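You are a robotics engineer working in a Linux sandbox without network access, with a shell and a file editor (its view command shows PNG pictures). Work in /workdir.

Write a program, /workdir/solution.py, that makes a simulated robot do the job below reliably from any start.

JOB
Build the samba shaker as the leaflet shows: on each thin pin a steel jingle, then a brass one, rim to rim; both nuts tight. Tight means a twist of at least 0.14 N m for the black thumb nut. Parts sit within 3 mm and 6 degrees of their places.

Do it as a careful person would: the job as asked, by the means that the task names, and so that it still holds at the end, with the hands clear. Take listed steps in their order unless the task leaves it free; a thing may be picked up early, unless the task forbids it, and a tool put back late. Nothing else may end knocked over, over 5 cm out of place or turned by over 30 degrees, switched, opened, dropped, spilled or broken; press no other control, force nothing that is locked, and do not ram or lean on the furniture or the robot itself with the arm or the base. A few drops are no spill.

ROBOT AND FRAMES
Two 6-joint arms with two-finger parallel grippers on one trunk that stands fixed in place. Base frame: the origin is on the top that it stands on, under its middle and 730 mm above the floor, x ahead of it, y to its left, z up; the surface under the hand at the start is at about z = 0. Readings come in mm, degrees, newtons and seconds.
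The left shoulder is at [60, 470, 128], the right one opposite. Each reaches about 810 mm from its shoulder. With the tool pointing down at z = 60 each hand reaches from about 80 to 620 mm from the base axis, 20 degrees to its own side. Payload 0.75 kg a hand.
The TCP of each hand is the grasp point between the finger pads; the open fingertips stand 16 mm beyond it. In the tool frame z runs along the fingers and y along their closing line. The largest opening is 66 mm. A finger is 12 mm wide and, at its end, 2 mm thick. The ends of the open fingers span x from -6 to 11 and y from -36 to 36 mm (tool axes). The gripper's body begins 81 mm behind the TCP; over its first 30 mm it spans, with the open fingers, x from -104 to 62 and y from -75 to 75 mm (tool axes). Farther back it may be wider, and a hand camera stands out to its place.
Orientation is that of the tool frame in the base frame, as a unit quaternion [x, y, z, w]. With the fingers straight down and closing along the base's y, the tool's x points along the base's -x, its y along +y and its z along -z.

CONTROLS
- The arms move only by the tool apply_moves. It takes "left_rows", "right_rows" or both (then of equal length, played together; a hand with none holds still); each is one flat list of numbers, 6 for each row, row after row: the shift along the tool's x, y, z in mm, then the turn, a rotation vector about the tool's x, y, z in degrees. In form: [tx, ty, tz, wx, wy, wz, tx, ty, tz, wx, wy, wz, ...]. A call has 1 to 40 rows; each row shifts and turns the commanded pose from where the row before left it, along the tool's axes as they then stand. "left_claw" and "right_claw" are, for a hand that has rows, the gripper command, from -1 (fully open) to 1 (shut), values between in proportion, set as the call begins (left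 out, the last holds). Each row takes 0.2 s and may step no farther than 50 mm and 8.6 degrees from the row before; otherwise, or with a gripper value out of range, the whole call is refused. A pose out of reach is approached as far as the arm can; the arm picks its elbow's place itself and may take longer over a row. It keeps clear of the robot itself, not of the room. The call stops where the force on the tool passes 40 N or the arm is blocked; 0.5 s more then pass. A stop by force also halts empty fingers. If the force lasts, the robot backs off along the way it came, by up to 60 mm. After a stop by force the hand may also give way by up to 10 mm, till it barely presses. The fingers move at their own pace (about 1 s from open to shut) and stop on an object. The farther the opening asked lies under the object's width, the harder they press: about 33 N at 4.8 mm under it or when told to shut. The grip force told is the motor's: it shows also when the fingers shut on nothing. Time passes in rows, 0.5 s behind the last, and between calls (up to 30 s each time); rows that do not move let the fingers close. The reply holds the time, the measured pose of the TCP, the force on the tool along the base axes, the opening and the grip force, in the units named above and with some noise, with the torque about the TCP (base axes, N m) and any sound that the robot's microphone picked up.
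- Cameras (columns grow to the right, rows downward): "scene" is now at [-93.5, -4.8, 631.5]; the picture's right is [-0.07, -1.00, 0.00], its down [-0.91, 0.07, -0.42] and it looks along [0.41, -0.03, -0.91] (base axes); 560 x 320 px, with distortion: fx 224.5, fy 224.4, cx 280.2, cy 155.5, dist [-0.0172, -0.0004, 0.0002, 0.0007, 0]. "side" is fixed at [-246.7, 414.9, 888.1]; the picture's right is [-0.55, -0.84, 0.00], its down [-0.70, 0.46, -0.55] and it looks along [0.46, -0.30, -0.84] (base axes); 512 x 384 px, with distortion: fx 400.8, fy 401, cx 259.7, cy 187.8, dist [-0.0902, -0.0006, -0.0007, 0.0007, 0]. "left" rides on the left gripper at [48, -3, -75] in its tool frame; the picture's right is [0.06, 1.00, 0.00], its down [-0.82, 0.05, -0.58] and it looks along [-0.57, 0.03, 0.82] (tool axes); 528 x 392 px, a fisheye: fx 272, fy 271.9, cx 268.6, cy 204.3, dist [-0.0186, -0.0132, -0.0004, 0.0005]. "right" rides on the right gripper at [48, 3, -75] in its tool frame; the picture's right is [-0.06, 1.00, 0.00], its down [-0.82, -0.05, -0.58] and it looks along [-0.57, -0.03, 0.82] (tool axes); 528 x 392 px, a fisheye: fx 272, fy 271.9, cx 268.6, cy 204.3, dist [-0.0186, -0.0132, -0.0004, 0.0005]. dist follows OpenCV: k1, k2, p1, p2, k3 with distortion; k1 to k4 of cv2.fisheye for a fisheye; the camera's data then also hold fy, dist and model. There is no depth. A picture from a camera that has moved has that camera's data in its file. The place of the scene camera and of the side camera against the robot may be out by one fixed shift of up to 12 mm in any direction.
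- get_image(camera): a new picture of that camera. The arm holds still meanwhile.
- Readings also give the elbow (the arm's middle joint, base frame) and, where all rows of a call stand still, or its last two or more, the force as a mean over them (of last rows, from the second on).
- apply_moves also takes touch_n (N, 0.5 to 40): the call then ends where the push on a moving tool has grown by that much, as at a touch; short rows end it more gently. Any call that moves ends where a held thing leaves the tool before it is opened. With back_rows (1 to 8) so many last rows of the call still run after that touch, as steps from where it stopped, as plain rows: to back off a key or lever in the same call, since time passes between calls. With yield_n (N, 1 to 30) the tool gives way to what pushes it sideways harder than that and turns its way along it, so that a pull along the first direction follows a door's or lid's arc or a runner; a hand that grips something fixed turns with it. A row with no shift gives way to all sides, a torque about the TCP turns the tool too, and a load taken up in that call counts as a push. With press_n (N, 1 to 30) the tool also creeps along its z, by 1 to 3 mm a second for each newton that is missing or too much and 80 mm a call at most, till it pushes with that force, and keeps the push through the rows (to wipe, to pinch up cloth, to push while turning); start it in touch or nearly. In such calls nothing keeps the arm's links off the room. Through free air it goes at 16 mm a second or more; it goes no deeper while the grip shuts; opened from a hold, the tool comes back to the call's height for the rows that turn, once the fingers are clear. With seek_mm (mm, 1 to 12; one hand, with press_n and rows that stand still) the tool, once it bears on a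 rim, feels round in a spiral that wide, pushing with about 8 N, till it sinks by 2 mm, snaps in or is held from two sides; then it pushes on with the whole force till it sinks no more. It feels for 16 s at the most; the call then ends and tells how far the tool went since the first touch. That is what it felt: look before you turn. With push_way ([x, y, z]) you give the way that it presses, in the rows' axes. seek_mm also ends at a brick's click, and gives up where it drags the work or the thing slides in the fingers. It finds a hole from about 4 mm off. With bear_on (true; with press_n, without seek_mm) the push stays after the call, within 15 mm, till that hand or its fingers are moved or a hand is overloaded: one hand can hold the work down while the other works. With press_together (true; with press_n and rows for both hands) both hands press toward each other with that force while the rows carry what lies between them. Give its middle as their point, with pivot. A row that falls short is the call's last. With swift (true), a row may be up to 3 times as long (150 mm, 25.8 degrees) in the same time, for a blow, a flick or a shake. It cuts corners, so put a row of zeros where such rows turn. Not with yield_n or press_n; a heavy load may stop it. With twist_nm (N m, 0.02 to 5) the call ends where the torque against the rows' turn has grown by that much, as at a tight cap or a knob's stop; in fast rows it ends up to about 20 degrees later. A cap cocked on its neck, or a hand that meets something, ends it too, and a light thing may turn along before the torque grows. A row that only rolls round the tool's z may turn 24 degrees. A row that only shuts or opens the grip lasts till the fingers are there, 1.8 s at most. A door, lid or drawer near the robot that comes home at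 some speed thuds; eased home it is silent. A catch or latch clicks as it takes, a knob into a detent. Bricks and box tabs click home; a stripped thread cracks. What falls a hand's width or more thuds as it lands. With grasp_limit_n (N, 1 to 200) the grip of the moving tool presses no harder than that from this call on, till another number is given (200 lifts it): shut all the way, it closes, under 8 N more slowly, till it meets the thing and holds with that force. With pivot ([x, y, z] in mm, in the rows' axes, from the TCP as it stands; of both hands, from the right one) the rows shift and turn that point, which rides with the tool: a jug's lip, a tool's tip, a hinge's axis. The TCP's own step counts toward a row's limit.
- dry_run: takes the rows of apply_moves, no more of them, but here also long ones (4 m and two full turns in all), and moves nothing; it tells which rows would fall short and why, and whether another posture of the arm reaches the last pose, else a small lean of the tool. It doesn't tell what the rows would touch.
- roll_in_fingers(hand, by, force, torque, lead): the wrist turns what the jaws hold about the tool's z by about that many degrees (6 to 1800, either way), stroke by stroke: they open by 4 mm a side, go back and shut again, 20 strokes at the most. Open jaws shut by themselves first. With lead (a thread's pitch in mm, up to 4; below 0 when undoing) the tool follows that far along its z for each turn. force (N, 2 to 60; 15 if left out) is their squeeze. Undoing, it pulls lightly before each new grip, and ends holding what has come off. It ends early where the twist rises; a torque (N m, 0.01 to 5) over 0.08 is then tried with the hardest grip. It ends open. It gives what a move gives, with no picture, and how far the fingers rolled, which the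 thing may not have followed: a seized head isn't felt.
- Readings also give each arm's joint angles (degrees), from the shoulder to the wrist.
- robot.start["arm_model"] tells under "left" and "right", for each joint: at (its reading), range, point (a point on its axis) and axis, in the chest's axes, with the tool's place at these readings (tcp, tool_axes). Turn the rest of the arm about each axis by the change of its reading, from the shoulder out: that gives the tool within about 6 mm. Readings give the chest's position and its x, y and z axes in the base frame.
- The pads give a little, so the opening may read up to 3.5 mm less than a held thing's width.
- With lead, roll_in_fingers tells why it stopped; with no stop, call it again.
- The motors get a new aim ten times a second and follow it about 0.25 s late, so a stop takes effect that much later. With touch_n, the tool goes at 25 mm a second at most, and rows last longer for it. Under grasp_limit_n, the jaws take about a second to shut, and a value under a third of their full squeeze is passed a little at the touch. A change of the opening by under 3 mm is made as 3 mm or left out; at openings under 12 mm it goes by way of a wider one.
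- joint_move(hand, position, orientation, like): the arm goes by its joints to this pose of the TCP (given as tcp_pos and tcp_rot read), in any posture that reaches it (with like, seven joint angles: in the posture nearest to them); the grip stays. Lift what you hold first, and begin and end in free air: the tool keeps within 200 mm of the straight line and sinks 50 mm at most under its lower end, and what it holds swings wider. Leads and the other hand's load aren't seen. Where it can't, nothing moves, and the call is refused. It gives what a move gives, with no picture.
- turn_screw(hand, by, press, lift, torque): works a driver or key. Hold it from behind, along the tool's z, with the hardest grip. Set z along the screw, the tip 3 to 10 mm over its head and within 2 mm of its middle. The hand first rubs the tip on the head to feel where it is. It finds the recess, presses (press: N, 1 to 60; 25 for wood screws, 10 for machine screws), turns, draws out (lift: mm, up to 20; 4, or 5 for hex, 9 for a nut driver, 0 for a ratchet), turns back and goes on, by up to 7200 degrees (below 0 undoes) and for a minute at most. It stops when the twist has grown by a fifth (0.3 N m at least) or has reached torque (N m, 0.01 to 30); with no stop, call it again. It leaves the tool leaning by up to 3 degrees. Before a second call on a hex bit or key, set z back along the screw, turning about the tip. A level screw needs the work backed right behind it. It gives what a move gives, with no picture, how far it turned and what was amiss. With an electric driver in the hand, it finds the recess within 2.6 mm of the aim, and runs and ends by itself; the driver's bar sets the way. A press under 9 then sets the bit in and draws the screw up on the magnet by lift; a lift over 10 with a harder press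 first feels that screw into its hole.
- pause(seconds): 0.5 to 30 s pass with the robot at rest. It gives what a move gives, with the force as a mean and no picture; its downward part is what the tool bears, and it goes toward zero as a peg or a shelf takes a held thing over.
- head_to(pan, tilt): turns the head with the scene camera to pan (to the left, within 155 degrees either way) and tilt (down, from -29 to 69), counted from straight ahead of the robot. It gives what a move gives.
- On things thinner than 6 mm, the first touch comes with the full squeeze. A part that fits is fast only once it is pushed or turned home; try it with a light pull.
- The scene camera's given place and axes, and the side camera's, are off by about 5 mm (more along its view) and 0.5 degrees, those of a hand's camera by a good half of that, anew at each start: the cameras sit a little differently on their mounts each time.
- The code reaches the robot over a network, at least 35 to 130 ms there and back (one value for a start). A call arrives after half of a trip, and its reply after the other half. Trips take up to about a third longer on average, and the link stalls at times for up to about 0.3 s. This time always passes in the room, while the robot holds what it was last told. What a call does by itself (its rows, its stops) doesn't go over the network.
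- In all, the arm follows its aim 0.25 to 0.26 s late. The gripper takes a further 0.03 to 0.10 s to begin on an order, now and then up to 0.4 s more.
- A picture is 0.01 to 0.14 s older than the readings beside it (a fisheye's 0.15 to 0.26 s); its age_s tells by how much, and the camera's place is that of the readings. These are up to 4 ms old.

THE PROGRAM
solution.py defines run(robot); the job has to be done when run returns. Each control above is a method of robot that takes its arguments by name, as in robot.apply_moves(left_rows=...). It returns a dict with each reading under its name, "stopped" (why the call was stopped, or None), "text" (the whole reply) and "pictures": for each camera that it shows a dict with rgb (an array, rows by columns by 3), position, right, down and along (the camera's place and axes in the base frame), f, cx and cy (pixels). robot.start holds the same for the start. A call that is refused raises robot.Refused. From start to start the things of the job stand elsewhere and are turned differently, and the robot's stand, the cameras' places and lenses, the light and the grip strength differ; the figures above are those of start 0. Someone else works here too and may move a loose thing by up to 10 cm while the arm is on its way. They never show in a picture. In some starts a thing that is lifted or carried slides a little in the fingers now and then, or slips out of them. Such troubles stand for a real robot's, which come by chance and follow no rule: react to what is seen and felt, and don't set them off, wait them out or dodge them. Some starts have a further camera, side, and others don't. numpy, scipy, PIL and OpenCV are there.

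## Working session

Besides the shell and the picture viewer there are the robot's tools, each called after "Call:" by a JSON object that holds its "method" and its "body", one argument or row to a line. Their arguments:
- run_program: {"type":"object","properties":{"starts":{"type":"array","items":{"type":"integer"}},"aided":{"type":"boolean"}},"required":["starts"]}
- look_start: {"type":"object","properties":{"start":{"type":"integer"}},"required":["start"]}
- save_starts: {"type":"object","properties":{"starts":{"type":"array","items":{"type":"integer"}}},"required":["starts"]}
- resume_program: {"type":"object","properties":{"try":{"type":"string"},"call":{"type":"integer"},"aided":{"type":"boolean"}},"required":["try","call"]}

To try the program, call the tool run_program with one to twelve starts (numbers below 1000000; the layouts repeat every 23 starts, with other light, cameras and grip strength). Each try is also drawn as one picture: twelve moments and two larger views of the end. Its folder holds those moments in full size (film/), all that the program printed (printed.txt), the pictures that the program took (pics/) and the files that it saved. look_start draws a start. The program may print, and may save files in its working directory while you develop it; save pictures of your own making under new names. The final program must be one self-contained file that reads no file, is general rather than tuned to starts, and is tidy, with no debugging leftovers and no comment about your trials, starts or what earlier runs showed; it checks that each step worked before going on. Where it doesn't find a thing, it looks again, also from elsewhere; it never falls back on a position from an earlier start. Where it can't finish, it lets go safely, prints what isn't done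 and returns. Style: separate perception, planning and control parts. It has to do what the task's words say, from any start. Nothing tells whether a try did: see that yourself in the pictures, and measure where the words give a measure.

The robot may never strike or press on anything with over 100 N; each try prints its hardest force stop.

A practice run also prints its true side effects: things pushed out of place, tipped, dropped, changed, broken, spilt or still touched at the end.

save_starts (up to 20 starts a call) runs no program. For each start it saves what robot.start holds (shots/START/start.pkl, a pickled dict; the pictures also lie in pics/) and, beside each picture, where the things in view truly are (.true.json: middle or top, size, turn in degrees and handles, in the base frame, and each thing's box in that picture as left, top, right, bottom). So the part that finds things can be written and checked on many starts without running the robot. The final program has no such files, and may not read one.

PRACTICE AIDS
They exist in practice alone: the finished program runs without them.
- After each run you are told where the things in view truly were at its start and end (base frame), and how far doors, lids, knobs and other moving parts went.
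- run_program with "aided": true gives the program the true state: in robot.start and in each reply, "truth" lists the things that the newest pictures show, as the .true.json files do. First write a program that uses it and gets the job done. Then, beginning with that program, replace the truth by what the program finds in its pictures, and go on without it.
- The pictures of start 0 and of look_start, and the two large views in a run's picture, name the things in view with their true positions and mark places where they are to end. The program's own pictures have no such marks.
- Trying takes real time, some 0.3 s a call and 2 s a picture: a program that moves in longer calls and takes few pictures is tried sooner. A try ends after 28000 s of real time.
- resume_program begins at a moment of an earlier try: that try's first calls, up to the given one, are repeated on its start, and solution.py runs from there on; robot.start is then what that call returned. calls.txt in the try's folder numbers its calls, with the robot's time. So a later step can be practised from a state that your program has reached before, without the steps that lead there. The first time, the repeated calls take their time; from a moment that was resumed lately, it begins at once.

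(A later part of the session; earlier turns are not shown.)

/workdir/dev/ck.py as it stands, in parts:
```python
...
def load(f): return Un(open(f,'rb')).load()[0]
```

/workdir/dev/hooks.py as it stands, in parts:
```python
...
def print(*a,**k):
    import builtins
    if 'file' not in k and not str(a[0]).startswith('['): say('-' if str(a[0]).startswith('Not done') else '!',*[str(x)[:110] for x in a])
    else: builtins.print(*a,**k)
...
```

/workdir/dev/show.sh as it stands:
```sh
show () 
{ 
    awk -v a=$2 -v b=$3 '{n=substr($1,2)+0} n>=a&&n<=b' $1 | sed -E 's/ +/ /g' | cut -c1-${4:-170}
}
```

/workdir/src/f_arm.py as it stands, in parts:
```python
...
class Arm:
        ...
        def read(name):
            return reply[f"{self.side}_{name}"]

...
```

```bash
cd /workdir; cat > dev/audit.py <<'EOF'
"""audit.py runs...: last true tilts, twists, pecks, troubles"""
import sys,pickle,re,collections,numpy as np
for run in sys.argv[1:]:
    txt=open(run+'/log.txt').read(); L=pickle.load(open(run+'/log.pkl','rb'))['log']; bad=[]
    T=[r['truth'] for n,name,kw,r in L if name=='get_image' and r.get('truth')]
    for t in T[-12:]:
        for x in (t['things'] if isinstance(t,dict) else t):
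            if any(w in x['name'] for w in('steel','brass','rail','nut')) and x['tilt']>6: bad.append((x['name'][:11],int(x['tilt'])))
    pecks=collections.Counter((m[0][:3],m[1]) for m in re.findall(r'PECK (.*) (True|False)',txt))
    print(run[5:],'tilted',set(bad) if T else '?','snug',re.findall(r'snug (\S+) friction',txt),'missed pecks',{k[0]:v for k,v in pecks.items() if k[1]=='False'},
          'ident',txt.count('IDENT'),'slid',txt.count('SLID'),'stop',txt.count('STOPPED'),'reach',txt.count('REACH'),'sound',txt.count('SOUND'),'not done',txt.count('Not done'))
EOF
python3 dev/audit.py runs/025_*; grep -hE "SOUND|STOPPED" runs/025_*/log.txt | cut -c1-170
```

```text
025_start13 tilted set() snug ['0.27', '0.26'] missed pecks {} ident 0 slid 0 stop 0 reach 0 sound 0 not done 0
025_start14 tilted set() snug ['0.27', '0.27'] missed pecks {'ste': 9, 'thu': 3} ident 1 slid 2 stop 1 reach 0 sound 0 not done 0
025_start15 tilted set() snug ['0.29', '0.30', '0.29'] missed pecks {'thu': 3} ident 2 slid 1 stop 0 reach 0 sound 0 not done 0
025_start16 tilted set() snug ['0.24', '0.17', '0.21'] missed pecks {'thu': 1} ident 0 slid 0 stop 0 reach 0 sound 0 not done 0
025_start17 tilted set() snug ['0.23', '0.24'] missed pecks {'thu': 5} ident 0 slid 1 stop 1 reach 0 sound 0 not done 0
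025_start18 tilted set() snug ['0.28', '0.27', '0.29', '0.27'] missed pecks {'thu': 9} ident 2 slid 1 stop 0 reach 0 sound 0 not done 0
025_start19 tilted set() snug ['0.27', '0.26'] missed pecks {} ident 0 slid 0 stop 0 reach 0 sound 0 not done 0
025_start20 tilted set() snug ['0.27', '0.30', '0.40', '0.34', '0.31', '0.35', '0.36'] missed pecks {'ste': 2, 'thu': 2} ident 2 slid 0 stop 1 reach 0 sound 0 not done 0
025_start21 tilted set() snug ['0.30', '0.27', '0.30'] missed pecks {'ste': 3, 'spa': 1} ident 2 slid 0 stop 0 reach 0 sound 0 not done 0
025_start22 tilted set() snug ['0.27', '0.26'] missed pecks {'thu': 10} ident 3 slid 0 stop 1 reach 0 sound 0 not done 0
[185]   STOPPED apply_moves stopped in row 3 (left hand): the held thing left the tool; the commanded pose is now the measured one
[780]   STOPPED apply_moves stopped in row 2 (left hand): the held thing left the tool; the commanded pose is now the measured one
[487]   STOPPED apply_moves stopped in row 4 (right hand): the held thing left the tool; the commanded pose is now the measured one
[533]   STOPPED apply_moves stopped in row 2 (right hand): it sank and bears again, or is held from two sides; the commanded pose is now the measured one
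```

```bash
cd /workdir; . dev/show.sh; show runs/025_start18/log.txt 570 790 150 | grep -vE "opening|roll" | head -90
```

```text
[570] settle False 3 [-0.7 -0.1 1.8] rot [-4.8 1.5 0.8]
[576] look right z 79 peg 0.92 | fra 0.53 [0.1 1.1 0.1]
[577] settle True 1 [ 0.7 -0.1 1. ] rot [-5.3 1.5 -0.4]
[586] snug 0.28 friction 0.07 level 52.1
[594] look right z 102 peg 0.97 | fra 1.00 [ 4.5 0.5 -0.1] | rai 0.70 [ 0.4 -0.1 -0.2]
[594] inspect 0.73 [ 0.2 -0.2 -0.6 -4.1 1. 0. ]
[594] PLAN t=943 thumb nut at +135 mm along the frame cost 2.7 left tilt 0 from [265.7 -21.8 0. ] head 300 180 to [157. 60. 57.4] 
[598] look left z 101 peg 0.93 | fra 0.54 [ 0.2 0.2 -0. ] | rai!!! 0.59 [1.1 0.9 0.7]
[598] measure thu 1.00 [ 1.1 -2.5 0.3]
[601] look left z 39 peg 0.92 | fra!!! 0.19 [-0.6 -0.1 0. ] | rai!!! 0.09 [20.3 3.7 -1. ] | spa 0.50 [ 0.3 -0.3 -0.1]
[601] measure thu 0.88 [ 0.2 -1.7 0.2]
[604] settle True 2 [ 0.5 -0.2 0.6] rot [-0.1 0.1 0.2]
[608] look left z 111 hold 0.85/0.85 [ 2.1 -0.1 26. ] tilt [ 0.4 -0.1] peg 0.97 | fra!!! 0.70 [-3.3 -0.3 0. ] | rai 0.58 [0.4 0.7 0.7]
[611] look left z 110 hold 0.59/0.70 [ 0.4 0. 25.1] tilt [-0. -0.1] fra 0.99 [ 0.5 1.1 -0. ] | rai 0.79 [ 0.1 -0.2 0.3]
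[615] look left z 95 hold 0.59/0.62 [ 0.4 0. 25.1] tilt [-0. -0.1] fra 0.55 [-0.1 0.9 0. ] | rai 0.94 [0.1 0.3 0.6]
[621] settle True 6 [ 0.2 -1. 7.5] rot [-0.6 -0.2 -0. ]
[625] dip [-0.1 1. -0.1] rot [ 0.9 0.1 -0. ] F [-0.8 4.2 2.9]
[625] PECK thumb nut False gap 5.5
[628] look left z 98 hold 0.58/0.62 [ 0.4 0. 25.1] tilt [-0. -0.1] fra 0.55 [-0.4 0.1 -0.2] | rai 0.98 [0.2 0.1 0.7]
[635] settle False 7 [ 0.8 -1.8 10.4] rot [-1.2 -0.1 0.2]
[640] dip [ 0.5 -1.1 -1. ] rot [ 0.5 -0.3 -0.3] F [-1.1 2.3 4.5]
[640] PECK thumb nut False gap 4.6
[643] look left z 95 hold 0.59/0.62 [ 0.4 0. 25.1] tilt [-0. -0.1] fra 0.52 [-0.2 -0. -0.1] | rai 0.95 [ 0.3 -0. 0.6]
[646] settle True 3 [ 0.5 -0.9 7.4] rot [-0.9 -0.5 0.1]
[650] dip [ 0.2 -0.7 -0.7] rot [-0. -0.2 0. ] F [-0.9 3.6 4.5]
[650] PECK thumb nut False gap 4.9
[654] look left z 112 hold 0.64/0.64 [ 2.1 -0.1 26. ] tilt [ 0.4 -0. ] fra 0.71 [-1.9 1.2 -0.6] | rai 0.73 [ 1.6 -0.2 -0.2]
[658] look left z 95 hold 0.56/0.59 [ 0.4 0. 25.1] tilt [-0. -0.1] fra 0.57 [-0.2 -0.2 0. ] | rai 0.96 [0.4 0.2 0.6]
[662] settle True 4 [ 0. -0.7 6.9] rot [ 0.1 -0.3 -0.2]
[666] dip [-0.2 -0.3 -0.4] rot [ 1. -0.1 -0.2] F [-1.1 2.7 6.6]
[666] PECK thumb nut False gap 5.2
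[669] look left z 95 hold 0.64/0.63 [ 2.2 0. 26.1] tilt [ 0.5 -0.1] fra 0.56 [-0.4 0.1 0. ] | rai 0.94 [0.3 0.2 0.5]
[676] settle False 7 [ 0.2 -1.4 6.6] rot [-2.5 -0.5 -0.1]
[681] dip [ 0.1 0. -1.8] rot [-1.5 -0.2 -0.2] F [-0.8 3.4 4.7]
[683] look left z 87 hold 0.59/0.60 [ 0.4 0. 25.1] tilt [-0. -0.1] fra 0.56 [-0.6 -0.1 -0.1] | rai 0.93 [0.3 0.1 0.6]
[683] PECK thumb nut False gap 4.6
[686] look left z 96 hold 0.57/0.62 [ 0.4 0. 25.1] tilt [-0. -0.1] fra 0.58 [-0.2 -0.2 -0.1] | rai 0.95 [-0.1 0.1 0.5]
[687] settle True 1 [ 0.1 -1.4 8.2] rot [-0.9 -0.4 -0.5]
[692] dip [-0.4 -0.7 -0.5] rot [ 0.1 -0.1 -0.5] F [-0.8 4.7 4.4]
[692] PECK thumb nut False gap 5.1
[696] look left z 110 hold 0.77/0.69 [ 2.2 0. 25.9] tilt [ 0.4 -0.1] fra 0.70 [-1.6 0.3 -0.7] | rai 0.76 [ 1.4 -0.4 -0.1]
[700] look left z 95 hold 0.55/0.64 [ 0.4 0. 25.1] tilt [-0. -0.1] fra 0.55 [-0.3 -0.1 -0.1] | rai 0.97 [0.5 0.2 0.7]
[700] settle True 0 [ 0.2 -1.4 7.1] rot [-0.3 -0. 0.1]
[704] dip [-0.7 -0.4 -1.1] rot [0.7 0.4 0.1] F [-1.8 2.7 3.5]
[704] PECK thumb nut False gap 4.5
[707] look left z 97 hold 0.59/0.57 [ 0.4 0. 25.1] tilt [-0. -0.1] fra 0.54 [-0.2 0.5 0.1] | rai 0.97 [0.1 0.1 0.5]
[708] settle True 1 [ 0.2 -1.4 8.9] rot [-1.3 -0.3 0. ]
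[712] dip [ 0.4 -0.9 -0.8] rot [-0.1 0. 0.1] F [-0.9 3.6 5.2]
[712] PECK thumb nut False gap 4.8
[715] look left z 96 hold 0.59/0.67 [ 0.4 0. 25.1] tilt [-0. -0.1] fra 0.56 [-0.6 -0.1 -0.2] | rai 0.96 [0.2 0.3 0.3]
[716] settle True 1 [ 0.1 -0.7 7.7] rot [-0.9 -0.5 -0. ]
[719] dip [-0.2 -0.1 -0.7] rot [ 0.2 -0.2 -0. ] F [0. 4.2 3.1]
[719] PECK thumb nut False gap 4.9
[719] ! Trying again: the thumb nut at +135 mm along the frame doesn't go on
[722] overview missing []
[725] look left z 109 hold 0.87/0.85 [ 2. 0. 26.1] tilt [ 0.4 -0.1] peg 0.96 | fra 0.72 [-0.3 -0. 0.3]
[742] dip [ 0.5 1.8 -1.4] rot [-0.1 -0.1 -0.7] F [0.2 2.5 6.6]
[746] overview missing ['thumb nut']
[750] look left z 107 peg 0.90 | fra 0.67 [-0.1 0. 0.4] | rai!!! 0.34 [17.6 -2.7 -0.3]
[753] look left z 106 peg 0.92 | peg 0.94 | rai 0.62 [0.3 0.1 0.1]
[756] look left z 106 peg 0.98 | fra 0.57 [ 0.1 -0.3 0.5] | rai 0.72 [0.2 0.4 0.1] | spa 1.00 [-0.3 -0.1 0.1]
[759] look left z 106 peg 0.92 | rai 1.00 [ 0.6 0.5 -0.2]
[759] IDENT thumb nut True [245.1 227.2 9.5] lean 0 | 1.00@3 0.90@173 0.72@54 | truth [246, 227, 10] tilt 0 yaw 93
[759] PLAN t=1141 thumb nut at +135 mm along the frame cost 2.0 left tilt 0 from [245.1 227.2 0. ] head 180 180 to [158.1 61.1 57.4] 
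[762] look left z 103 peg 0.94 | fra 0.71 [ 0. -0. 0.4]
[762] measure thu 1.00 [ 0.2 -1.8 0.1]
[765] look left z 43 peg 1.00 | fra 0.82 [0. 0.6 0.6]
[765] measure thu 0.86 [ 1. 0.3 -0. ]
[768] settle True 2 [ 0.3 -0.4 -0.5] rot [-0.1 -0.1 -0.7]
[772] look left z 109 hold 0.80/0.87 [ 1.1 0.1 24.4] tilt [-0. 0.1] peg 0.96 | fra 0.69 [-0.1 -0.3 0.4]
[775] look left z 107 hold 0.68/0.78 [ 1.1 0.1 24.4] tilt [-0. 0.1] fra 0.97 [ 0. 0.4 -0.2] | rai 0.76 [-0.4 -0.4 0. ]
[779] look left z 94 hold 0.60/0.74 [ 0.6 -0. 24. ] tilt [-0.2 0. ] fra 0.59 [-0.3 0. -0.1] | rai 0.95 [-0.2 0.2 0.6]
[786] settle False 7 [-0.1 -0.9 6.9] rot [-0.8 -0.1 -0. ]
```

```bash
cd /workdir && ls && wc -l src/*.py && cat dev/build.sh && ls runs | tail -30
```

```text
__pycache__
dev
pics
runs
shots
solution.py
src
src_bak1
src_bak2
src_bak3
src_bak4
src_bak5
start0
view
    93 src/a_geom.py
   335 src/b_picture.py
   278 src/c_things.py
   317 src/d_world.py
   322 src/e_plan.py
   241 src/f_arm.py
   451 src/g_bench.py
   149 src/h_job.py
  2186 total
#!/bin/bash
cd /workdir; cat src/[a-z]_*.py > solution.py; for f in "$@"; do cat dev/$f.py >> solution.py; done; python3 -m py_compile solution.py && wc -l solution.py
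018_start3
019_start3
020_start3
021_start3
022_start1
022_start3
022_start4
022_start5
022_start6
022_start7
023_start0
023_start11
023_start2
023_start3
024_start0
024_start10
024_start12
024_start3
024_start8
024_start9
025_start13
025_start14
025_start15
025_start16
025_start17
025_start18
025_start19
025_start20
025_start21
025_start22
```

```bash
cd /workdir && cat src/d_world.py
```

```text
class View:
    """A picture, the camera's pose as the estimate has it, and what rides in front of the camera."""

    def __init__(self, picture, camera, keys, riders=(), joints=None):
        self.picture, self.camera, self.keys = picture, camera, keys
        self.riders, self.joints, self.found = list(riders), joints, {}

    def aim(self, covers=()):
        """Brings the picture up to date with the estimate and hides what may cover a thing."""
        picture = self.picture
        picture.camera, picture.free = self.camera(), picture.lit.copy()
        for shape, where in self.riders:
            picture.hide(shape, where())
        for thing, shapes in covers:
            where = thing.pose
            for shape in shapes:
                picture.hide(shape, where, 2)
        return picture


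class World:
    """The things of the job, and how pictures tell where they are."""

    FIXED_CAMERA = np.r_[8, 8, 9, np.radians([0.5, 0.5, 0.5])]

    def __init__(self):
        self.estimate = Estimate()
        self.leaflet, self.frame, self.rail = (Thing(self.estimate, k) for k in (LEAFLET, FRAME, RAIL))
        self.boards = [Thing(self.estimate, BOARD) for _ in range(2)]
        counts = {STEEL: 4, BRASS: 4, SPACER: 3, NUT: 2}
        self.parts = [self.rail] + [Thing(self.estimate, k) for k, n in counts.items() for _ in range(n)]
        self.everything = [self.leaflet, self.frame] + self.boards + self.parts

    @property
    def things(self):
        return [t for t in self.everything if t.known and (t.parent is None or t.parent.known)]

    def fixed_view(self, name, data):
        picture = Picture(data)
        if name not in self.estimate.slots:
            self.estimate.reset(name, 0, self.FIXED_CAMERA)
        return View(picture, lambda: stepped(picture.told, self.estimate[name]), [name])

    def _covers(self, thing):
        others = [t for t in self.things if t is not thing and t is not self.leaflet]
        top = thing.top if thing.known else thing.kind.height
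        covers = [(t, [t.kind.shape]) for t in others if t.top > top + 1 and t.pose[2, 3] < top + 60]
        if self.frame.known and thing.parent is not self.frame:
            covers.append((self.frame, FRAME.extras))
        return covers

    def measure(self, view, thing):
        """Fits a thing where it is expected: True if it is there, False if not, None if unseen."""
        def predict():
            return inverse(view.camera()) @ thing.pose

        keys, picture = view.keys + thing.keys, view.aim()
        outlines = [shape.silhouette(thing.pose, picture.camera, 0.05)[0] for shape in thing.kind.shapes]
        if not picture.shows(picture.pixels(np.vstack(outlines))).any():
            return None
        picture = view.aim(self._covers(thing))
        distance = np.linalg.norm(predict()[:3, 3])
        scale = picture.focal[0] / distance
        floor = np.diag(np.r_[[0.12 + distance / 1200] * 3, [0.002 if thing.kind.period else 0.05] * 3] ** 2)
        spread = self.estimate.spread(predict, keys) + floor
        for slack in (0, 8) if thing.kind.period else (0,):
            wider = spread + np.diag(np.square((slack, slack, 0, 0, 0, slack / 300)))
            doubt = np.sqrt(np.trace(wider[:3, :3]) + wider[5, 5] * (thing.kind.length / 2) ** 2)
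            reach = np.clip(2.5 * doubt * scale + 3, 5, max(scale * max(thing.kind.width, 30), 5))
            fit = Fit([picture], thing.kind.shapes, thing.pose, 4 * wider, reach)
            if fit.shown < (24 if thing.kind.period else 12):
                return False if slack else None
            if fit.convinces(0.75 if slack else 0.5) and picture.coverage(thing.kind.shapes, fit.pose) > 0.33:
                break
        else:
            return False
        seen = inverse(picture.camera) @ fit.pose
        surprise = step_between(predict(), seen)
        if surprise @ np.linalg.solve(spread, surprise) > 20:
            if thing.kind.period and (fit.shown < 70 or fit.support < 0.75):
                return None
            self.estimate.loosen(thing, abs(surprise[[0, 1, 5]]) + np.hypot(*surprise[:2]) * np.array([1, 1, 0]))
        self.estimate.fuse(predict, keys, seen, fit.information, fit.gradient, floor)
        return True

    def refresh(self, view):
        """Measures the large things that a view shows, which also corrects the camera's pose."""
        marks = [t for t in self.boards + [self.rail, self.frame] if t.known and t.parent is None and not t.astray]
        marks += [t for t in self.things if t.parent is self.frame and t.kind in (SPACER, RAIL)]
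        return {thing: self.measure(view, thing) for thing in marks}

    def shows_frame(self, view):
        """Whether a refreshed view has borne out the frame's place."""
        return any(found and self.frame in (thing, thing.parent) for thing, found in view.found.items())

    def sits_well(self, view, part):
        step = self.inspect(view, part)
        return step is not None and np.hypot(*step[:2]) < 3 and -3 < step[2] < 2

    def inspect(self, view, part):
        """How a part is seen to sit against its place, as a step; None if it isn't near there."""
        picture = view.aim(self._covers(part))
        spread = np.diag(np.r_[2.5, 2.5, 2, 0.08, 0.08, 0.02] ** 2)
        fit = Fit([picture], [part.kind.shape], part.pose, spread, 12)
        if fit.shown >= 12 and fit.support > 0.5 and picture.coverage(part.kind.shapes, fit.pose) > 0.33:
            return step_between(part.pose, fit.pose)
        return None

    def search(self, view, thing):
        """Looks all over a picture for a thing that stands on the table."""
        before = thing.pose if thing in self.estimate.slots else None
        thing.known = False
        kind, level = (RAIL, self.rail.level) if thing is self.rail.parent else (thing.kind, 0.0)
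        spots = [spot for ratio, length, spot in self._patches(view, kind, level)
                 if 0.4 < ratio < 1.8 and (0.7 < length / kind.length < 1.3 or not kind.period)]
        if not kind.period:
            backdrops = [view.picture.backdrop(kind.shape, spot) for spot in spots]
            spots = [spot for low, high in ((0.8, 1), (0.4, 0.8)) for spot, b in zip(spots, backdrops) if low < b <= high]
        for spot in spots:
            yaw = yaw_of(spot)
            if before is not None and kind.period:
                yaw = yaw_of(before) + wrapped(yaw - yaw_of(before), thing.kind.period)
            thing.put(*spot[:2, 3], yaw)
            if self.measure(view, thing):
                return True
            thing.known = False
        return False

    def _unexplained(self, view, kind):
        """How much each pixel has a kind's colour and belongs to no known thing."""
        material = kind.shape.material
        alike = GREYS if material in GREYS else (material,)
        picture = view.aim([(t, [s for s in t.kind.shapes + t.kind.extras if s.material in alike or t is self.leaflet])
                            for t in self.things])
        for foot in ROBOT_FEET:
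            picture.hide(foot, np.eye(4), 0)
        return picture.materials[material] * picture.free

    def _patches(self, view, kind, level=0.0):
        """Unexplained patches of a kind's colour, the best in size first: area against the kind's, length, place."""
        mask, picture, middle = self._unexplained(view, kind) > 0.5, view.picture, level + kind.height / 2
        outlines = [c[:, 0] for c in cv2.findContours(mask.astype(np.uint8), cv2.RETR_EXTERNAL, cv2.CHAIN_APPROX_NONE)[0]]
        outlines = [c for c in outlines
                    if len(c) > 7 and picture.shows(c).all() and on_table(picture.on_level(c, middle)).all()]
        if kind is FRAME and outlines:
            outlines.append(np.vstack(outlines))
        found = []
        for outline in outlines:
            (x, y), (length, width), angle = cv2.minAreaRect(picture.on_level(outline, middle)[:, :2].astype(np.float32))
            spot = flat_pose(x, y, np.radians(angle + 90 * (width > length)) * bool(kind.period), level)
            area = cv2.contourArea(cv2.convexHull(outline)) + len(outline) / 2
            found.append((area / max(picture.region(kind.shape, spot).sum(), 1), max(length, width), spot))
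        return sorted(found, key=lambda patch: abs(np.log(patch[0])))

    def likely_spots(self, view, part):
        """Where a picture suggests that a stray part lies, the likeliest first."""
        found = [(abs(np.log(ratio)) + np.linalg.norm((spot - part.pose)[:2, 3]) / 150, spot)
                 for ratio, _, spot in self._patches(view, part.kind) if 0.15 < ratio < 2.5]
        return [spot for _, spot in sorted(found + [(1.5, part.pose)], key=lambda entry: entry[0])[:4]]

    def _middle(self, views, kind, spot):
        """The point near a spot at which several views agree on a patch of a kind's colour."""
        places = np.mgrid[-45:46:3, -45:46:3, 3:70:3].reshape(3, -1).T + spot[:3, 3] * (1, 1, 0)
        cloud = 0.6 * (kind.shape.vertices - kind.shape.vertices.mean(0))
        cloud = place(flat_pose(0, 0, yaw_of(spot)), cloud[::max(1, len(cloud) // 12)])
        scores = np.mean([sample(self._unexplained(view, kind), view.picture.pixels(places[:, None] + cloud)).mean(1)
                          for view in views], 0)
        return places[scores > 0.92 * scores.max()].mean(0) if scores.max() > 0.2 else None

    @staticmethod
    def _best_fit(pictures, kind, room, middle, yaw):
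        """The pose near a middle that best explains the pictures, with its merit.

        Leans of rest are preferred, and a pose is marked down as far as it floats or cuts into something."""
        options = []
        for leans, freedom, bonus in (((0, 40, 90, 140, 180), 0.3, 0), (kind.rests, 0.001, 0.08)):
            for attitude, along in itertools.product(kind.attitudes(leans, yaw), range(-45, 46, 15) if kind.period else [0]):
                guess = pose(middle + attitude @ (along, 0, -kind.height / 2), attitude)
                fit = Fit(pictures, kind.shapes, guess, leeway(attitude, 8, 8, freedom, 0.3), 19, 12 if kind.period else 36)
                body = place(fit.pose, kind.body)
                gap = min(room.clearance(body), body[:, 2].min())
                options.append((fit.pose, fit.support + bonus - 0.025 * max(0, min(gap - 1.5, 6), -gap - 1.5)))
        return max(options, key=lambda option: option[1])

    def identify(self, views, part, spot, room):
        """Finds from several close views how a stray part lies near a spot; tells whether it is there."""
        kind, lost_at = part.kind, part.pose
        middle = self._middle(views, kind, spot)
        if middle is None:
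            return False
        part.lay(pose(middle - UP * kind.height / 2))
        pictures = [view.aim(self._covers(part)) for view in views]
        where, merit = self._best_fit(pictures, kind, room, middle, yaw_of(spot))
        if merit < 0.47 or np.mean([p.coverage(kind.shapes, where) for p in pictures]) < 0.33:
            part.lose(lost_at)
            return False
        if kind is SPACER and where[2, 2] < -0.1:
            where = where @ pose(UP * kind.height, turn((0, np.pi, 0)))
        lean, height = angle_between(where[:3, 2], UP), place(where, kind.body)[:, 2].min()
        if not kind.period:
            where = pose(where[:3, 3], leaning(np.arctan2(where[1, 2], where[0, 2]), np.radians(lean)))
        on_table = height < 5 and min(abs(lean - rest) for rest in kind.rests) < 2
        part.lay(shifted(where, -UP * height * on_table), on_table)
        for board, peg, place_on_peg in self._pegs(kind):
            if lean < 5 and np.linalg.norm((where - place_on_peg)[:3, 3]) < 4:
                part.put(*peg, level=PEG_LEVELS[kind], parent=board, sigma=0.7)
        return True

    def find_leaflet(self, view):
        picture = view.aim()
        across = np.linspace(-200, 200, 15)
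        inside = [(x, 6, 12) for x in across] + [(x, z / 2, z) for x in (-198, 198) for z in (25, 50, 75)]
        outside = [(x, -12, 0) for x in across] + [(x, z / 2, z) for x in (-222, 222) for z in (0, 10, 20)]
        places = np.mgrid[300:800:8, -330:330:10, 0:1].reshape(3, -1).T
        best = (0.5,)
        for yaw in np.radians(np.arange(-110, -69, 4)):
            points = place(flat_pose(0, 0, yaw), inside + outside) + places[:, None]
            grey = sample(picture.materials["grey"], picture.pixels(points))
            scores = grey[:, :len(inside)].mean(1) - grey[:, len(inside):].mean(1)
            best = max(best, (scores.max(), *places[scores > scores.max() - 0.02].mean(0)[:2], yaw))
        if len(best) > 1:
            self.leaflet.put(*best[1:])

    def _pegs(self, kind):
        """Each board and peg, with the pose that a jingle has on it."""
        boards = [board for board in self.boards if board.known and kind in PEG_LEVELS]
        return [(board, peg, board.pose @ flat_pose(*peg, z=PEG_LEVELS[kind])) for board in boards for peg in PEGS]

    def find_jingles(self, view):
        """Notes the jingles that lie on the boards' pegs."""
        picture = view.aim()
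        for kind in PEG_LEVELS:
            for board, peg, where in self._pegs(kind):
                spare = [t for t in self.parts if t.kind is kind and not (t.known or t.held or t.astray)]
                taken = any(np.linalg.norm(t.pose[:2, 3] - where[:2, 3]) < 20 for t in self.things)
                if spare and not taken and picture.coverage(kind.shapes, where) > 0.5:
                    spare[0].put(*peg, level=PEG_LEVELS[kind], parent=board, sigma=0.7)

    def survey(self, view):
        """Checks the loose things against an overview and looks for those that are missing."""
        if not self.leaflet.known:
            self.find_leaflet(view)
        self.find_missing(view, check=True)

    def find_missing(self, view, check=False):
        loose = [t for t in self.everything[1:] if t.parent is not self.frame and not t.held and not t.astray]
        for thing in (t for t in loose if t.kind.period and (check or not t.known)):
            seen = thing.known and self.measure(view, thing)
            before = thing.pose if thing.known and (seen is None or self.rail.astray) else None
            if not seen and not self.search(view, thing) and before is not None:
                thing.put(*before[:2, 3], yaw_of(before), sigma=5)
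        small = [t for t in loose if not t.kind.period]
        gone = [(t, t.pose) for t in small if check and t in self.things and self.measure(view, t) is False]
        for thing, _ in gone:
            thing.known = False
        self.find_jingles(view)
        for thing in (t for t in small if not t.known and t.kind not in PEG_LEVELS):
            self.search(view, thing)
        for thing, where in gone:
            if not thing.known:
                thing.lose(where)


def on_table(spots):
    """Which spots lie on the part of the table where things may be."""
    x, y = spots[..., 0], spots[..., 1]
    return (x > -180) & (x < 760) & (abs(y) < 720)


class HandEye:
    """The camera on one hand: its views of the table, of the fingers and of what they hold."""

    MOUNT = np.r_[2.5, 2.5, 2.5, np.radians([0.35, 0.35, 0.35])]

    def __init__(self, estimate, chain, side, reading, data):
        self.estimate, self.chain, self.key = estimate, chain, (side, "mount")
        first = Picture(data)
        self.told_mount, self.table = inverse(reading) @ first.told, first.table
        estimate.reset(self.key, 0, self.MOUNT)

    def mount(self):
        return stepped(self.told_mount, self.estimate[self.key])

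    def view(self, data, joints, opening):
        self.chain.arrive(joints)
        fingers = [(shape, lambda: self.chain.true_tool(joints)) for shape in finger_shapes(opening, True)]
        return View(Picture(data, self.table), lambda: self.chain.true_tool(joints) @ self.mount(),
                    self.chain.keys + [self.key], fingers, joints)

    def measure_fingers(self, view, opening):
        """Learns from the fingertips' outlines where the camera sits on the hand."""
        def predict():
            return inverse(self.mount())

        picture = view.picture
        picture.camera, picture.free = self.mount(), picture.lit.copy()
        floor = np.diag(np.r_[0.25, 0.25, 0.35, [0.004] * 3] ** 2)
        spread = self.estimate.spread(predict, [self.key]) + floor
        fit = Fit([picture], finger_shapes(opening, False), np.eye(4), spread, 20)
        if fit.support > 0.5:
            self.estimate.fuse(predict, [self.key], predict() @ fit.pose, fit.information, fit.gradient, floor)
        return fit.support > 0.5

    def measure_load(self, view, shape, hold, opening):
        """How a part lies in the tool frame, or None if askew, and whether it has clearly slid from a hold."""
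        picture = view.picture
        picture.camera, picture.free = self.mount(), picture.lit.copy()
        for finger in finger_shapes(opening, True):
            picture.hide(finger, np.eye(4), 2)
        near, far = (Fit([picture], [shape], hold, np.diag(np.square(sigmas)), 18)
                     for sigmas in ((1, 0.5, 0.5, 0.01, 0.015, 0.01), (4, 1, 4, 0.04, 0.15, 0.04)))
        before, after = (picture.pixels(place(where, shape.vertices)) for where in (hold, far.pose))
        if far.support > max(0.6, near.support + 0.2) and np.linalg.norm(after - before, axis=1).mean() > 4:
            return far.pose, True
        return near.pose if near.support > 0.6 else hold if near.support > 0.25 else None, False
```

```bash
cd /workdir && cat src/f_arm.py src/g_bench.py | head -420
```

```text
# ======================================================================================
# CONTROL: one arm, moved in its true pose with the joints' friction made up for
# ======================================================================================


class Mishap(Exception):
    """Something went otherwise than planned; the step can be tried again."""


class FellShort(Mishap):
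    """An arm has stopped short of a pose that it can't take."""


class Unfinished(Exception):
    """A step of the job that can't be done."""


class Friction:
    """How far the command has to lead each joint, learnt as the arm moves.

    The lead is a sum of four terms: an offset, the sag under the load, and the play on the side to which
    the joint moves, without and with load. A joint that is to stay is held in the middle of its play."""

    GUESS = np.radians([[0, 0, 0.28, 0], [0.3, -1.5, 0.12, 0.65], [0.1, -0.8, 0.35, 0.35],
                        [0, 0, 0.15, 0], [-0.05, 0, 0.18, 0], [0, 0, 0.3, 0]])
    SIGMAS = np.radians([[0.15, 0, 0.1, 0], [0.3, 0.3, 0.1, 0.15], [0.3, 0.5, 0.12, 0.15],
                         [0.1, 0, 0.04, 0], [0.1, 0, 0.04, 0], [0.15, 0, 0.1, 0]])
    SCATTER = np.radians([0.08, 0.15, 0.2, 0.12, 0.15, 0.1])

    def __init__(self, chain):
        self.chain, self.values = chain, self.GUESS.copy()
        self.covariance = np.array([np.diag(sigmas ** 2) for sigmas in self.SIGMAS])

    def _terms(self, joints, ways):
        loads = self.chain.load(joints)
        return np.c_[np.ones(6), loads, ways, ways * abs(loads)]

    def lead(self, joints, ways=np.zeros(6)):
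        return (self._terms(joints, ways) * self.values).sum(1)

    def learn(self, command, joints, ways, last_step, moved):
        """Takes in where a move in free air has ended; a joint that stuck needs some more lead."""
        terms, miss = self._terms(joints, ways), command - joints - self.lead(joints, ways)
        miss = np.where(abs(moved) < 0.3 * abs(last_step), ways * np.maximum(miss * ways, self.SCATTER), miss)
        self.covariance[:, 0, 0] += (0.4 * self.SCATTER * abs(ways)) ** 2 + (0.004 * np.linalg.norm(moved[:3])) ** 2
        cross = np.einsum("jab,jb->ja", self.covariance, terms)
        noise = (self.SCATTER + 0.06 * abs(last_step)) ** 2
        gain = cross * (abs(ways) / ((cross * terms).sum(1) + noise))[:, None]
        self.values += gain * np.clip(miss, -0.012, 0.012)[:, None]
        self.covariance -= gain[:, :, None] * cross[:, None]


class Arm:
    SHOULDER = np.eye(6)[1]

    def __init__(self, robot, side, estimate):
        self.robot, self.side, self.estimate = robot, side, estimate
        self.chain = Chain(estimate, robot.start, side)
        self.friction, self.eye = Friction(self.chain), None
        self.load, self.hold, self.first_hold, self.askew = None, None, None, False
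        self.note(robot.start)
        self.lose_step()

    def note(self, reply):
        """Takes the readings of a reply."""
        def read(name):
            return reply[f"{self.side}_{name}"]

        self.reading = pose(read("tcp_pos"), Rotation.from_quat(read("tcp_rot")).as_matrix())
        self.joints = self.chain.reconcile(self.reading, np.radians(read("joint angles"))[Chain.JOINTS])
        self.opening, self.force, self.twist = read("grip_width"), np.array(read("contact_force")), read("moment")[2]
        return reply

    @property
    def tool(self):
        return self.chain.true_tool(self.joints)

    @property
    def load_pose(self):
        return self.tool @ self.hold

    def look(self):
        """A view from the hand's camera, taken once the arm has come to rest."""
        self.note(self.robot.pause(seconds=0.5))
        data = self.robot.get_image(camera=self.side)["pictures"][self.side]
        if self.eye is None:
            self.eye = HandEye(self.estimate, self.chain, self.side, self.reading, data)
        view = self.eye.view(data, self.joints, self.opening)
        if self.load is None and self.opening > 30:
            self.eye.measure_fingers(view, self.opening)
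        return view

    def send(self, rows, opening=None, **options):
        options[f"{self.side}_rows"] = [float(v) for row in rows for v in np.r_[row[:3], np.degrees(row[3:])]]
        if opening is not None:
            options[f"{self.side}_claw"] = float(np.clip(1 - opening / 33, -1, 1))
        try:
            reply = self.note(self.robot.apply_moves(**options))
        except self.robot.Refused as refusal:
            self.lose_step()
            raise Mishap(refusal) from None
        if f"{self.side} hand out of reach" in reply["text"]:
            self.lose_step()
            if np.any(rows):
                raise FellShort(f"the {self.side} arm has fallen short of its aim")
        return reply

    def drive(self, postures, free=True, **options):
        """Moves through postures; `free` tells that nothing is touched on the way."""
        rows, start = [], self.joints
        for last, joints in zip([start] + postures, postures):
            ways = np.sign(joints - last) * (abs(joints - last) > 3e-4)
            command = joints + self.friction.lead(joints, ways)
            step = step_between(self.chain.forward(self.command), self.chain.forward(command))
            count = int(max(np.linalg.norm(step[:3]) / 45, np.linalg.norm(step[3:]) / 0.135)) + 1
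            tools = [self.chain.forward(c) for c in np.linspace(self.command, command, count + 1)]
            rows += [step_between(a, b) for a, b in zip(tools, tools[1:])]
            self.command = command
        for first in range(0, len(rows), 40):
            reply = self.send(rows[first:first + 40], **options)
            if reply["stopped"]:
                self.lose_step()
                raise Mishap(reply["stopped"])
        if free and self.in_step:
            self.friction.learn(self.command, self.joints, ways, joints - last, self.joints - start)
        elif free:
            self.command = self.joints + self.friction.lead(self.joints, ways)

    def lose_step(self):
        """Notes that the robot has changed the commanded pose by itself."""
        self.command, self.in_step = self.joints + self.friction.lead(self.joints), False

    def regain_step(self):
        """Sets the commanded pose anew, in free air."""
        if not self.in_step:
            self.lose_step()
            tool = self.chain.forward(self.command)
            try:
                self.note(self.robot.joint_move(
                    hand=self.side, position=[float(v) for v in tool[:3, 3]],
                    orientation=[float(v) for v in Rotation.from_matrix(tool[:3, :3]).as_quat()]))
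                self.in_step = True
            except self.robot.Refused as refusal:
                print(f"The {self.side} arm goes on from where it stands: {refusal}")

    def line(self, goal, pace=25.0, **options):
        """Moves straight to a pose, by about `pace` mm a row."""
        start, joints, postures = self.tool, self.joints, []
        step = step_between(start, goal)
        count = int(max(np.linalg.norm(step[:3]) / pace, np.linalg.norm(step[3:]) / 0.1)) + 1
        for share in np.arange(1, count + 1) / count:
            joints = self.chain.solve(stepped(start, share * step), joints, self.chain.true_tool)
            postures.append(joints)
        self.follow(postures, goal, **options)

    def follow(self, postures, goal, **options):
        if not self.chain.attains(postures[-1], goal):
            raise FellShort(f"the {self.side} arm doesn't reach that far")
        self.drive(postures, **options)

    def travel(self, room, goal, **options):
        """Rises clear of the things on the table and swings round to a pose."""
        self.rise()
        points = hand_points(self.opening)
        if self.load is not None:
            points = np.vstack([points, place(self.hold, self.load.kind.shape.vertices[::4])])
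        self.follow(plan_route(self.chain, room, self.joints, goal, points), goal, **options)

    def rise(self):
        above = carry_pose(self.tool, self.load and self.load.kind, self.hold)
        if above[2, 3] > self.tool[2, 3] + 6:
            self.line(reined_in(self.chain, above))
        self.regain_step()

    def span(self):
        return np.linalg.norm((self.tool[:3, 3] - self.chain.shoulder)[:2])

    def poise(self, goal, height):
        """Moves to a place over a goal pose from which the shoulder alone lowers the tool into it."""
        joints = self.chain.solve(goal, self.joints, self.chain.true_tool)
        self.line(self.chain.true_tool(joints - self.SHOULDER * height / self.span()), 12)

    def corrections(self, goal, point, aside, height, yaw):
        """Joint turns that bring a point of the tool to its place in a goal pose close by.

        The sticky elbow is spared, and so is each joint whose share of the miss is within its tolerance."""
        change = self.chain.aim_point(self.joints, point, goal) - self.joints
        span = self.span()
        return change * (abs(change) > (aside / span, height / span, 1, 1, aside / Chain.WRIST, yaw))

    def settle(self, goal, point, aside=0.4, height=np.inf, yaw=0.05, tries=7):
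        """Works a point of the tool onto its place in a goal pose or, with no tolerance of height, over it."""
        for _ in range(tries):
            change = self.corrections(goal, point, aside, height, yaw)
            if not change.any():
                return True
            self.drive([self.joints + change])
        return False

    def dip(self, goal, point, depth, yaw=0.05, patience=1):
        """Lowers a point of the tool through its place in a goal pose and on by `depth`, unless it is held up
        for `patience` steps; each is so short that it presses with a few newtons only. Returns the depth reached."""
        def reached():
            return place(goal, point)[2] - place(self.tool, point)[2]

        stride, stalls = max(3.0, self.span() ** 2 / 41000), 0
        for _ in range(16):
            before = reached()
            if before > depth or stalls == patience:
                break
            change = self.corrections(shifted(goal, -UP * max(0, before)), point, 0.7, np.inf, yaw)
            aim = self.joints + change + self.SHOULDER * (1 + stalls) * stride / self.span()
            self.drive([aim], free=False)
            stalls = stalls + 1 if reached() < before + 0.7 else 0
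        return reached()

    def seek(self, width):
        """Feels round for the hole under a held part that bears on a pin, and pushes it home."""
        self.send([np.zeros(6)] * 2, press_n=4, seek_mm=width, push_way=[float(v) for v in -self.tool[2, :3]])
        self.lose_step()

    def roll(self, angle, pace=0.4, descent=0.0, **options):
        """Rolls the hand about its own axis, by at most `pace` a row; tells whether a twist stopped it."""
        count = int(abs(angle) / pace) + 1
        reply = self.send([np.r_[0, 0, descent, 0, 0, angle] / count] * count, **options)
        lower = self.chain.forward(self.command) @ pose(UP * descent)
        self.command = self.chain.solve(lower, self.command) + angle * self.chain.roll
        if reply["stopped"]:
            self.lose_step()
            if "torque" not in reply["stopped"]:
                raise Mishap(reply["stopped"])
        return bool(reply["stopped"])

    def grips(self, width):
        """Whether the shut fingers stand apart as they do on a thing of that width."""
        return abs(self.opening - width + 1.5) < 3.5

    def set_opening(self, opening, **options):
        self.send([np.zeros(6)], opening, **options)


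# ======================================================================================
# CONTROL: the single actions of the two arms at the table
# ======================================================================================


class Bench:
    """Looking round, and taking things up and putting them down."""

    def __init__(self, robot):
        self.robot, self.world = robot, World()
        self.arms = [Arm(robot, side, self.world.estimate) for side in ("left", "right")]
        self.active = list(self.arms)

    def room(self, without=None):
        return Room([t for t in self.world.things if t is not without])

    def park(self, arm):
        if arm in self.active:
            heading = np.sign(arm.chain.shoulder[1]) * 0.6
            point = place(flat_pose(*arm.chain.shoulder[:2], heading), (225, 0, 260))
            arm.travel(self.room(), tool_pose(point, heading))
            self.active.remove(arm)

    def use(self, arm):
        """Clears the table for one arm."""
        for other in self.arms:
            if other is not arm:
                self.park(other)
        self.active = [arm]

    def fixed_view(self, camera):
        return self.world.fixed_view(camera, self.robot.get_image(camera=camera)["pictures"][camera])

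    def overview(self):
        """Parks both arms and checks where everything is."""
        for arm in self.arms:
            self.park(arm)
        view = self.fixed_view("scene")
        self.world.survey(view)
        return view

    def look_from(self, arm, viewpoint):
        """A hand camera's view from as near a viewpoint as the arm safely gets."""
        self.use(arm)
        with contextlib.suppress(FellShort):
            arm.travel(self.room(), drawn_clear(arm.chain, self.room(), viewpoint))
        return self.look(arm)

    def other_views(self):
        """Views of the table from ever new places."""
        if "side" in self.robot.start["pictures"]:
            yield self.fixed_view("side")
        for arm in self.arms:
            side = np.sign(arm.chain.shoulder[1])
            for bearing, span in ((0.2, 300), (-0.6, 400), (-1.1, 400), (-1.5, 330), (-2.0, 330), (0.9, 280)):
                point = place(flat_pose(*arm.chain.shoulder[:2], side * bearing), (span, 0, 240))
                yield self.look_from(arm, tool_pose(point, side * bearing, 0.15))

    def find(self, found):
        """Looks for missing things, also from elsewhere, until `found` says that it is enough."""
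        if not found():
            self.overview()
        if not found():
            for view in self.other_views():
                self.world.find_missing(view)
                if found():
                    break
        return found()

    def examine(self, part, spot):
        """Looks closely at a spot and tells whether a stray part is there."""
        arm = min(self.arms, key=lambda a: np.linalg.norm(spot[:3, 3] - a.chain.shoulder))
        arm.set_opening(66)
        views = [self.look_from(arm, viewpoint) for viewpoint in plan_viewpoints(arm.chain, spot)]
        return self.world.identify(views, part, spot, self.room())

    def track_down(self, part):
        """Looks for a part that may lie anywhere and anyhow, first where it is likely, then from elsewhere."""
        tried = []
        for view in itertools.chain([self.overview()], self.other_views()):
            for spot in self.world.likely_spots(view, part):
                if all(np.linalg.norm((spot - other)[:2, 3]) > 25 for other in tried):
                    tried.append(spot)
                    if self.examine(part, spot):
                        return
        part.astray = False

    def calibrate(self):
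        """Learns from views of the large things where the hands and the cameras truly are."""
        self.robot.head_to(pan=0, tilt=62)
        for arm in self.arms:
            inward = (arm.chain.shoulder - arm.tool[:3, 3]) * (1, 1, 0) * max(0, 1 - 330 / arm.span())
            arm.line(shifted(arm.tool, inward + UP * max(0, 260 - arm.tool[2, 3])), opening=66)
        scene, views = self.overview(), []
        if not self.find(lambda: self.world.frame.known):
            raise Unfinished("the frame is nowhere to be seen")
        for arm in self.arms:
            near = min((place(self.world.frame.pose, (x, 0, 0)) for x in (-150, 150)),
                       key=lambda p: np.linalg.norm(p - arm.chain.shoulder))
            heading = outward(arm.chain, near)
            span = np.linalg.norm((near - arm.chain.shoulder)[:2])
            for more, height, roll, tilt in ((-20, 200, 0, 0), (20, 150, 1.3, 0), (60, 130, -1.3, 0), (90, 120, 0, 0.2)):
                point = place(flat_pose(*arm.chain.shoulder[:2], heading), (np.clip(span + more, 220, 520), 0, height))
                views.append((arm, self.look_from(arm, tool_pose(point, heading + roll, tilt))))
        self.world.estimate.doubt_all()
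        self.world.refresh(scene)
        for index, (arm, view) in enumerate(views):
            arm.chain.arrive(view.joints)
            if index % 4 == 0:
                arm.eye.measure_fingers(view, arm.opening)
            self.world.refresh(view)

    def look(self, arm):
        """A hand camera's view, with the load and the large things in it measured."""
        view = arm.look()
        if arm.load is not None:
            kind = arm.load.kind
            if not arm.grips(GRIPS[kind].width):
                raise Mishap(f"the {kind.name} has slipped out")
            hold, slid = arm.eye.measure_load(view, kind.shape, arm.first_hold, arm.opening)
            if hold is not None:
                arm.hold, arm.first_hold = hold, hold if slid else arm.first_hold
            elif not arm.askew and view.camera()[2, 2] < -0.3:
                arm.askew = True
                raise Mishap(f"the {kind.name} sits askew in the fingers")
            view.riders.append((kind.shape, lambda: arm.chain.true_tool(view.joints) @ arm.hold))
        view.found = self.world.refresh(view)
        return view

    def check_frame(self, arm):
        view = self.look(arm)
        if not self.world.shows_frame(view):
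            raise Mishap("the frame is not where it was")
        return view

    def sight(self, arm, part):
        """Measures a part from where the hand is; tells whether its place is borne out, None if it doesn't show.

        A small part that is far from where it was may have been knocked over, and counts as astray.
        One that has been found anew since a failed grasp is trusted to be there even if it is hard to make out."""
        view, before = self.look(arm), part.pose
        found = self.world.measure(view, part)
        if not found and part.astray and len(part.failed_grasps) > 1:
            return None
        if not found and view.found.get(part.parent) is False:
            raise Mishap(f"the {part.parent.kind.name} is not where it was")
        shift = np.linalg.norm((part.pose - before)[:3, 3])
        if found is False or (shift > (4 if part.parent else 9) and not part.kind.period):
            if part.astray or not part.kind.period:
                part.lose(before)
            raise Mishap(f"the {part.kind.name} is not where it was")
        return shift < 2.5 if found else None

    def approach(self, transfer, part):
        """Brings the open fingers round a part."""
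        arm, grip = transfer.arm, GRIPS[part.kind]

        def grasp():
            return grasp_pose(part.kind, part.pose, transfer.take_heading, transfer.tilt, part.floor)

        self.use(arm)
        arm.travel(self.room(), carry_pose(grasp()), opening=transfer.opening)
        sightings = [self.sight(arm, part)]
        while len(sightings) < 2 or (sightings[-1] is False and len(sightings) < 4):
            arm.line(backed_off(grasp(), part.top - place(grasp(), (4, 0, FINGERTIP))[2] + 8))
            sightings.append(self.sight(arm, part))
        if set(sightings) == {None} and not part.astray:
            part.lose(part.pose)
            raise Mishap(f"the {part.kind.name} doesn't show")
        arm.line(backed_off(grasp(), 1), 6)
        arm.settle(grasp(), grip.tool_point, 0.8, 1.1, 0.02 if part.kind.period else 0.1)

    def pick(self, transfer, part):
        arm, grip = transfer.arm, GRIPS[part.kind]
        part.failed_grasps.append(transfer)
        self.approach(transfer, part)
        hold = inverse(arm.tool) @ part.pose
```

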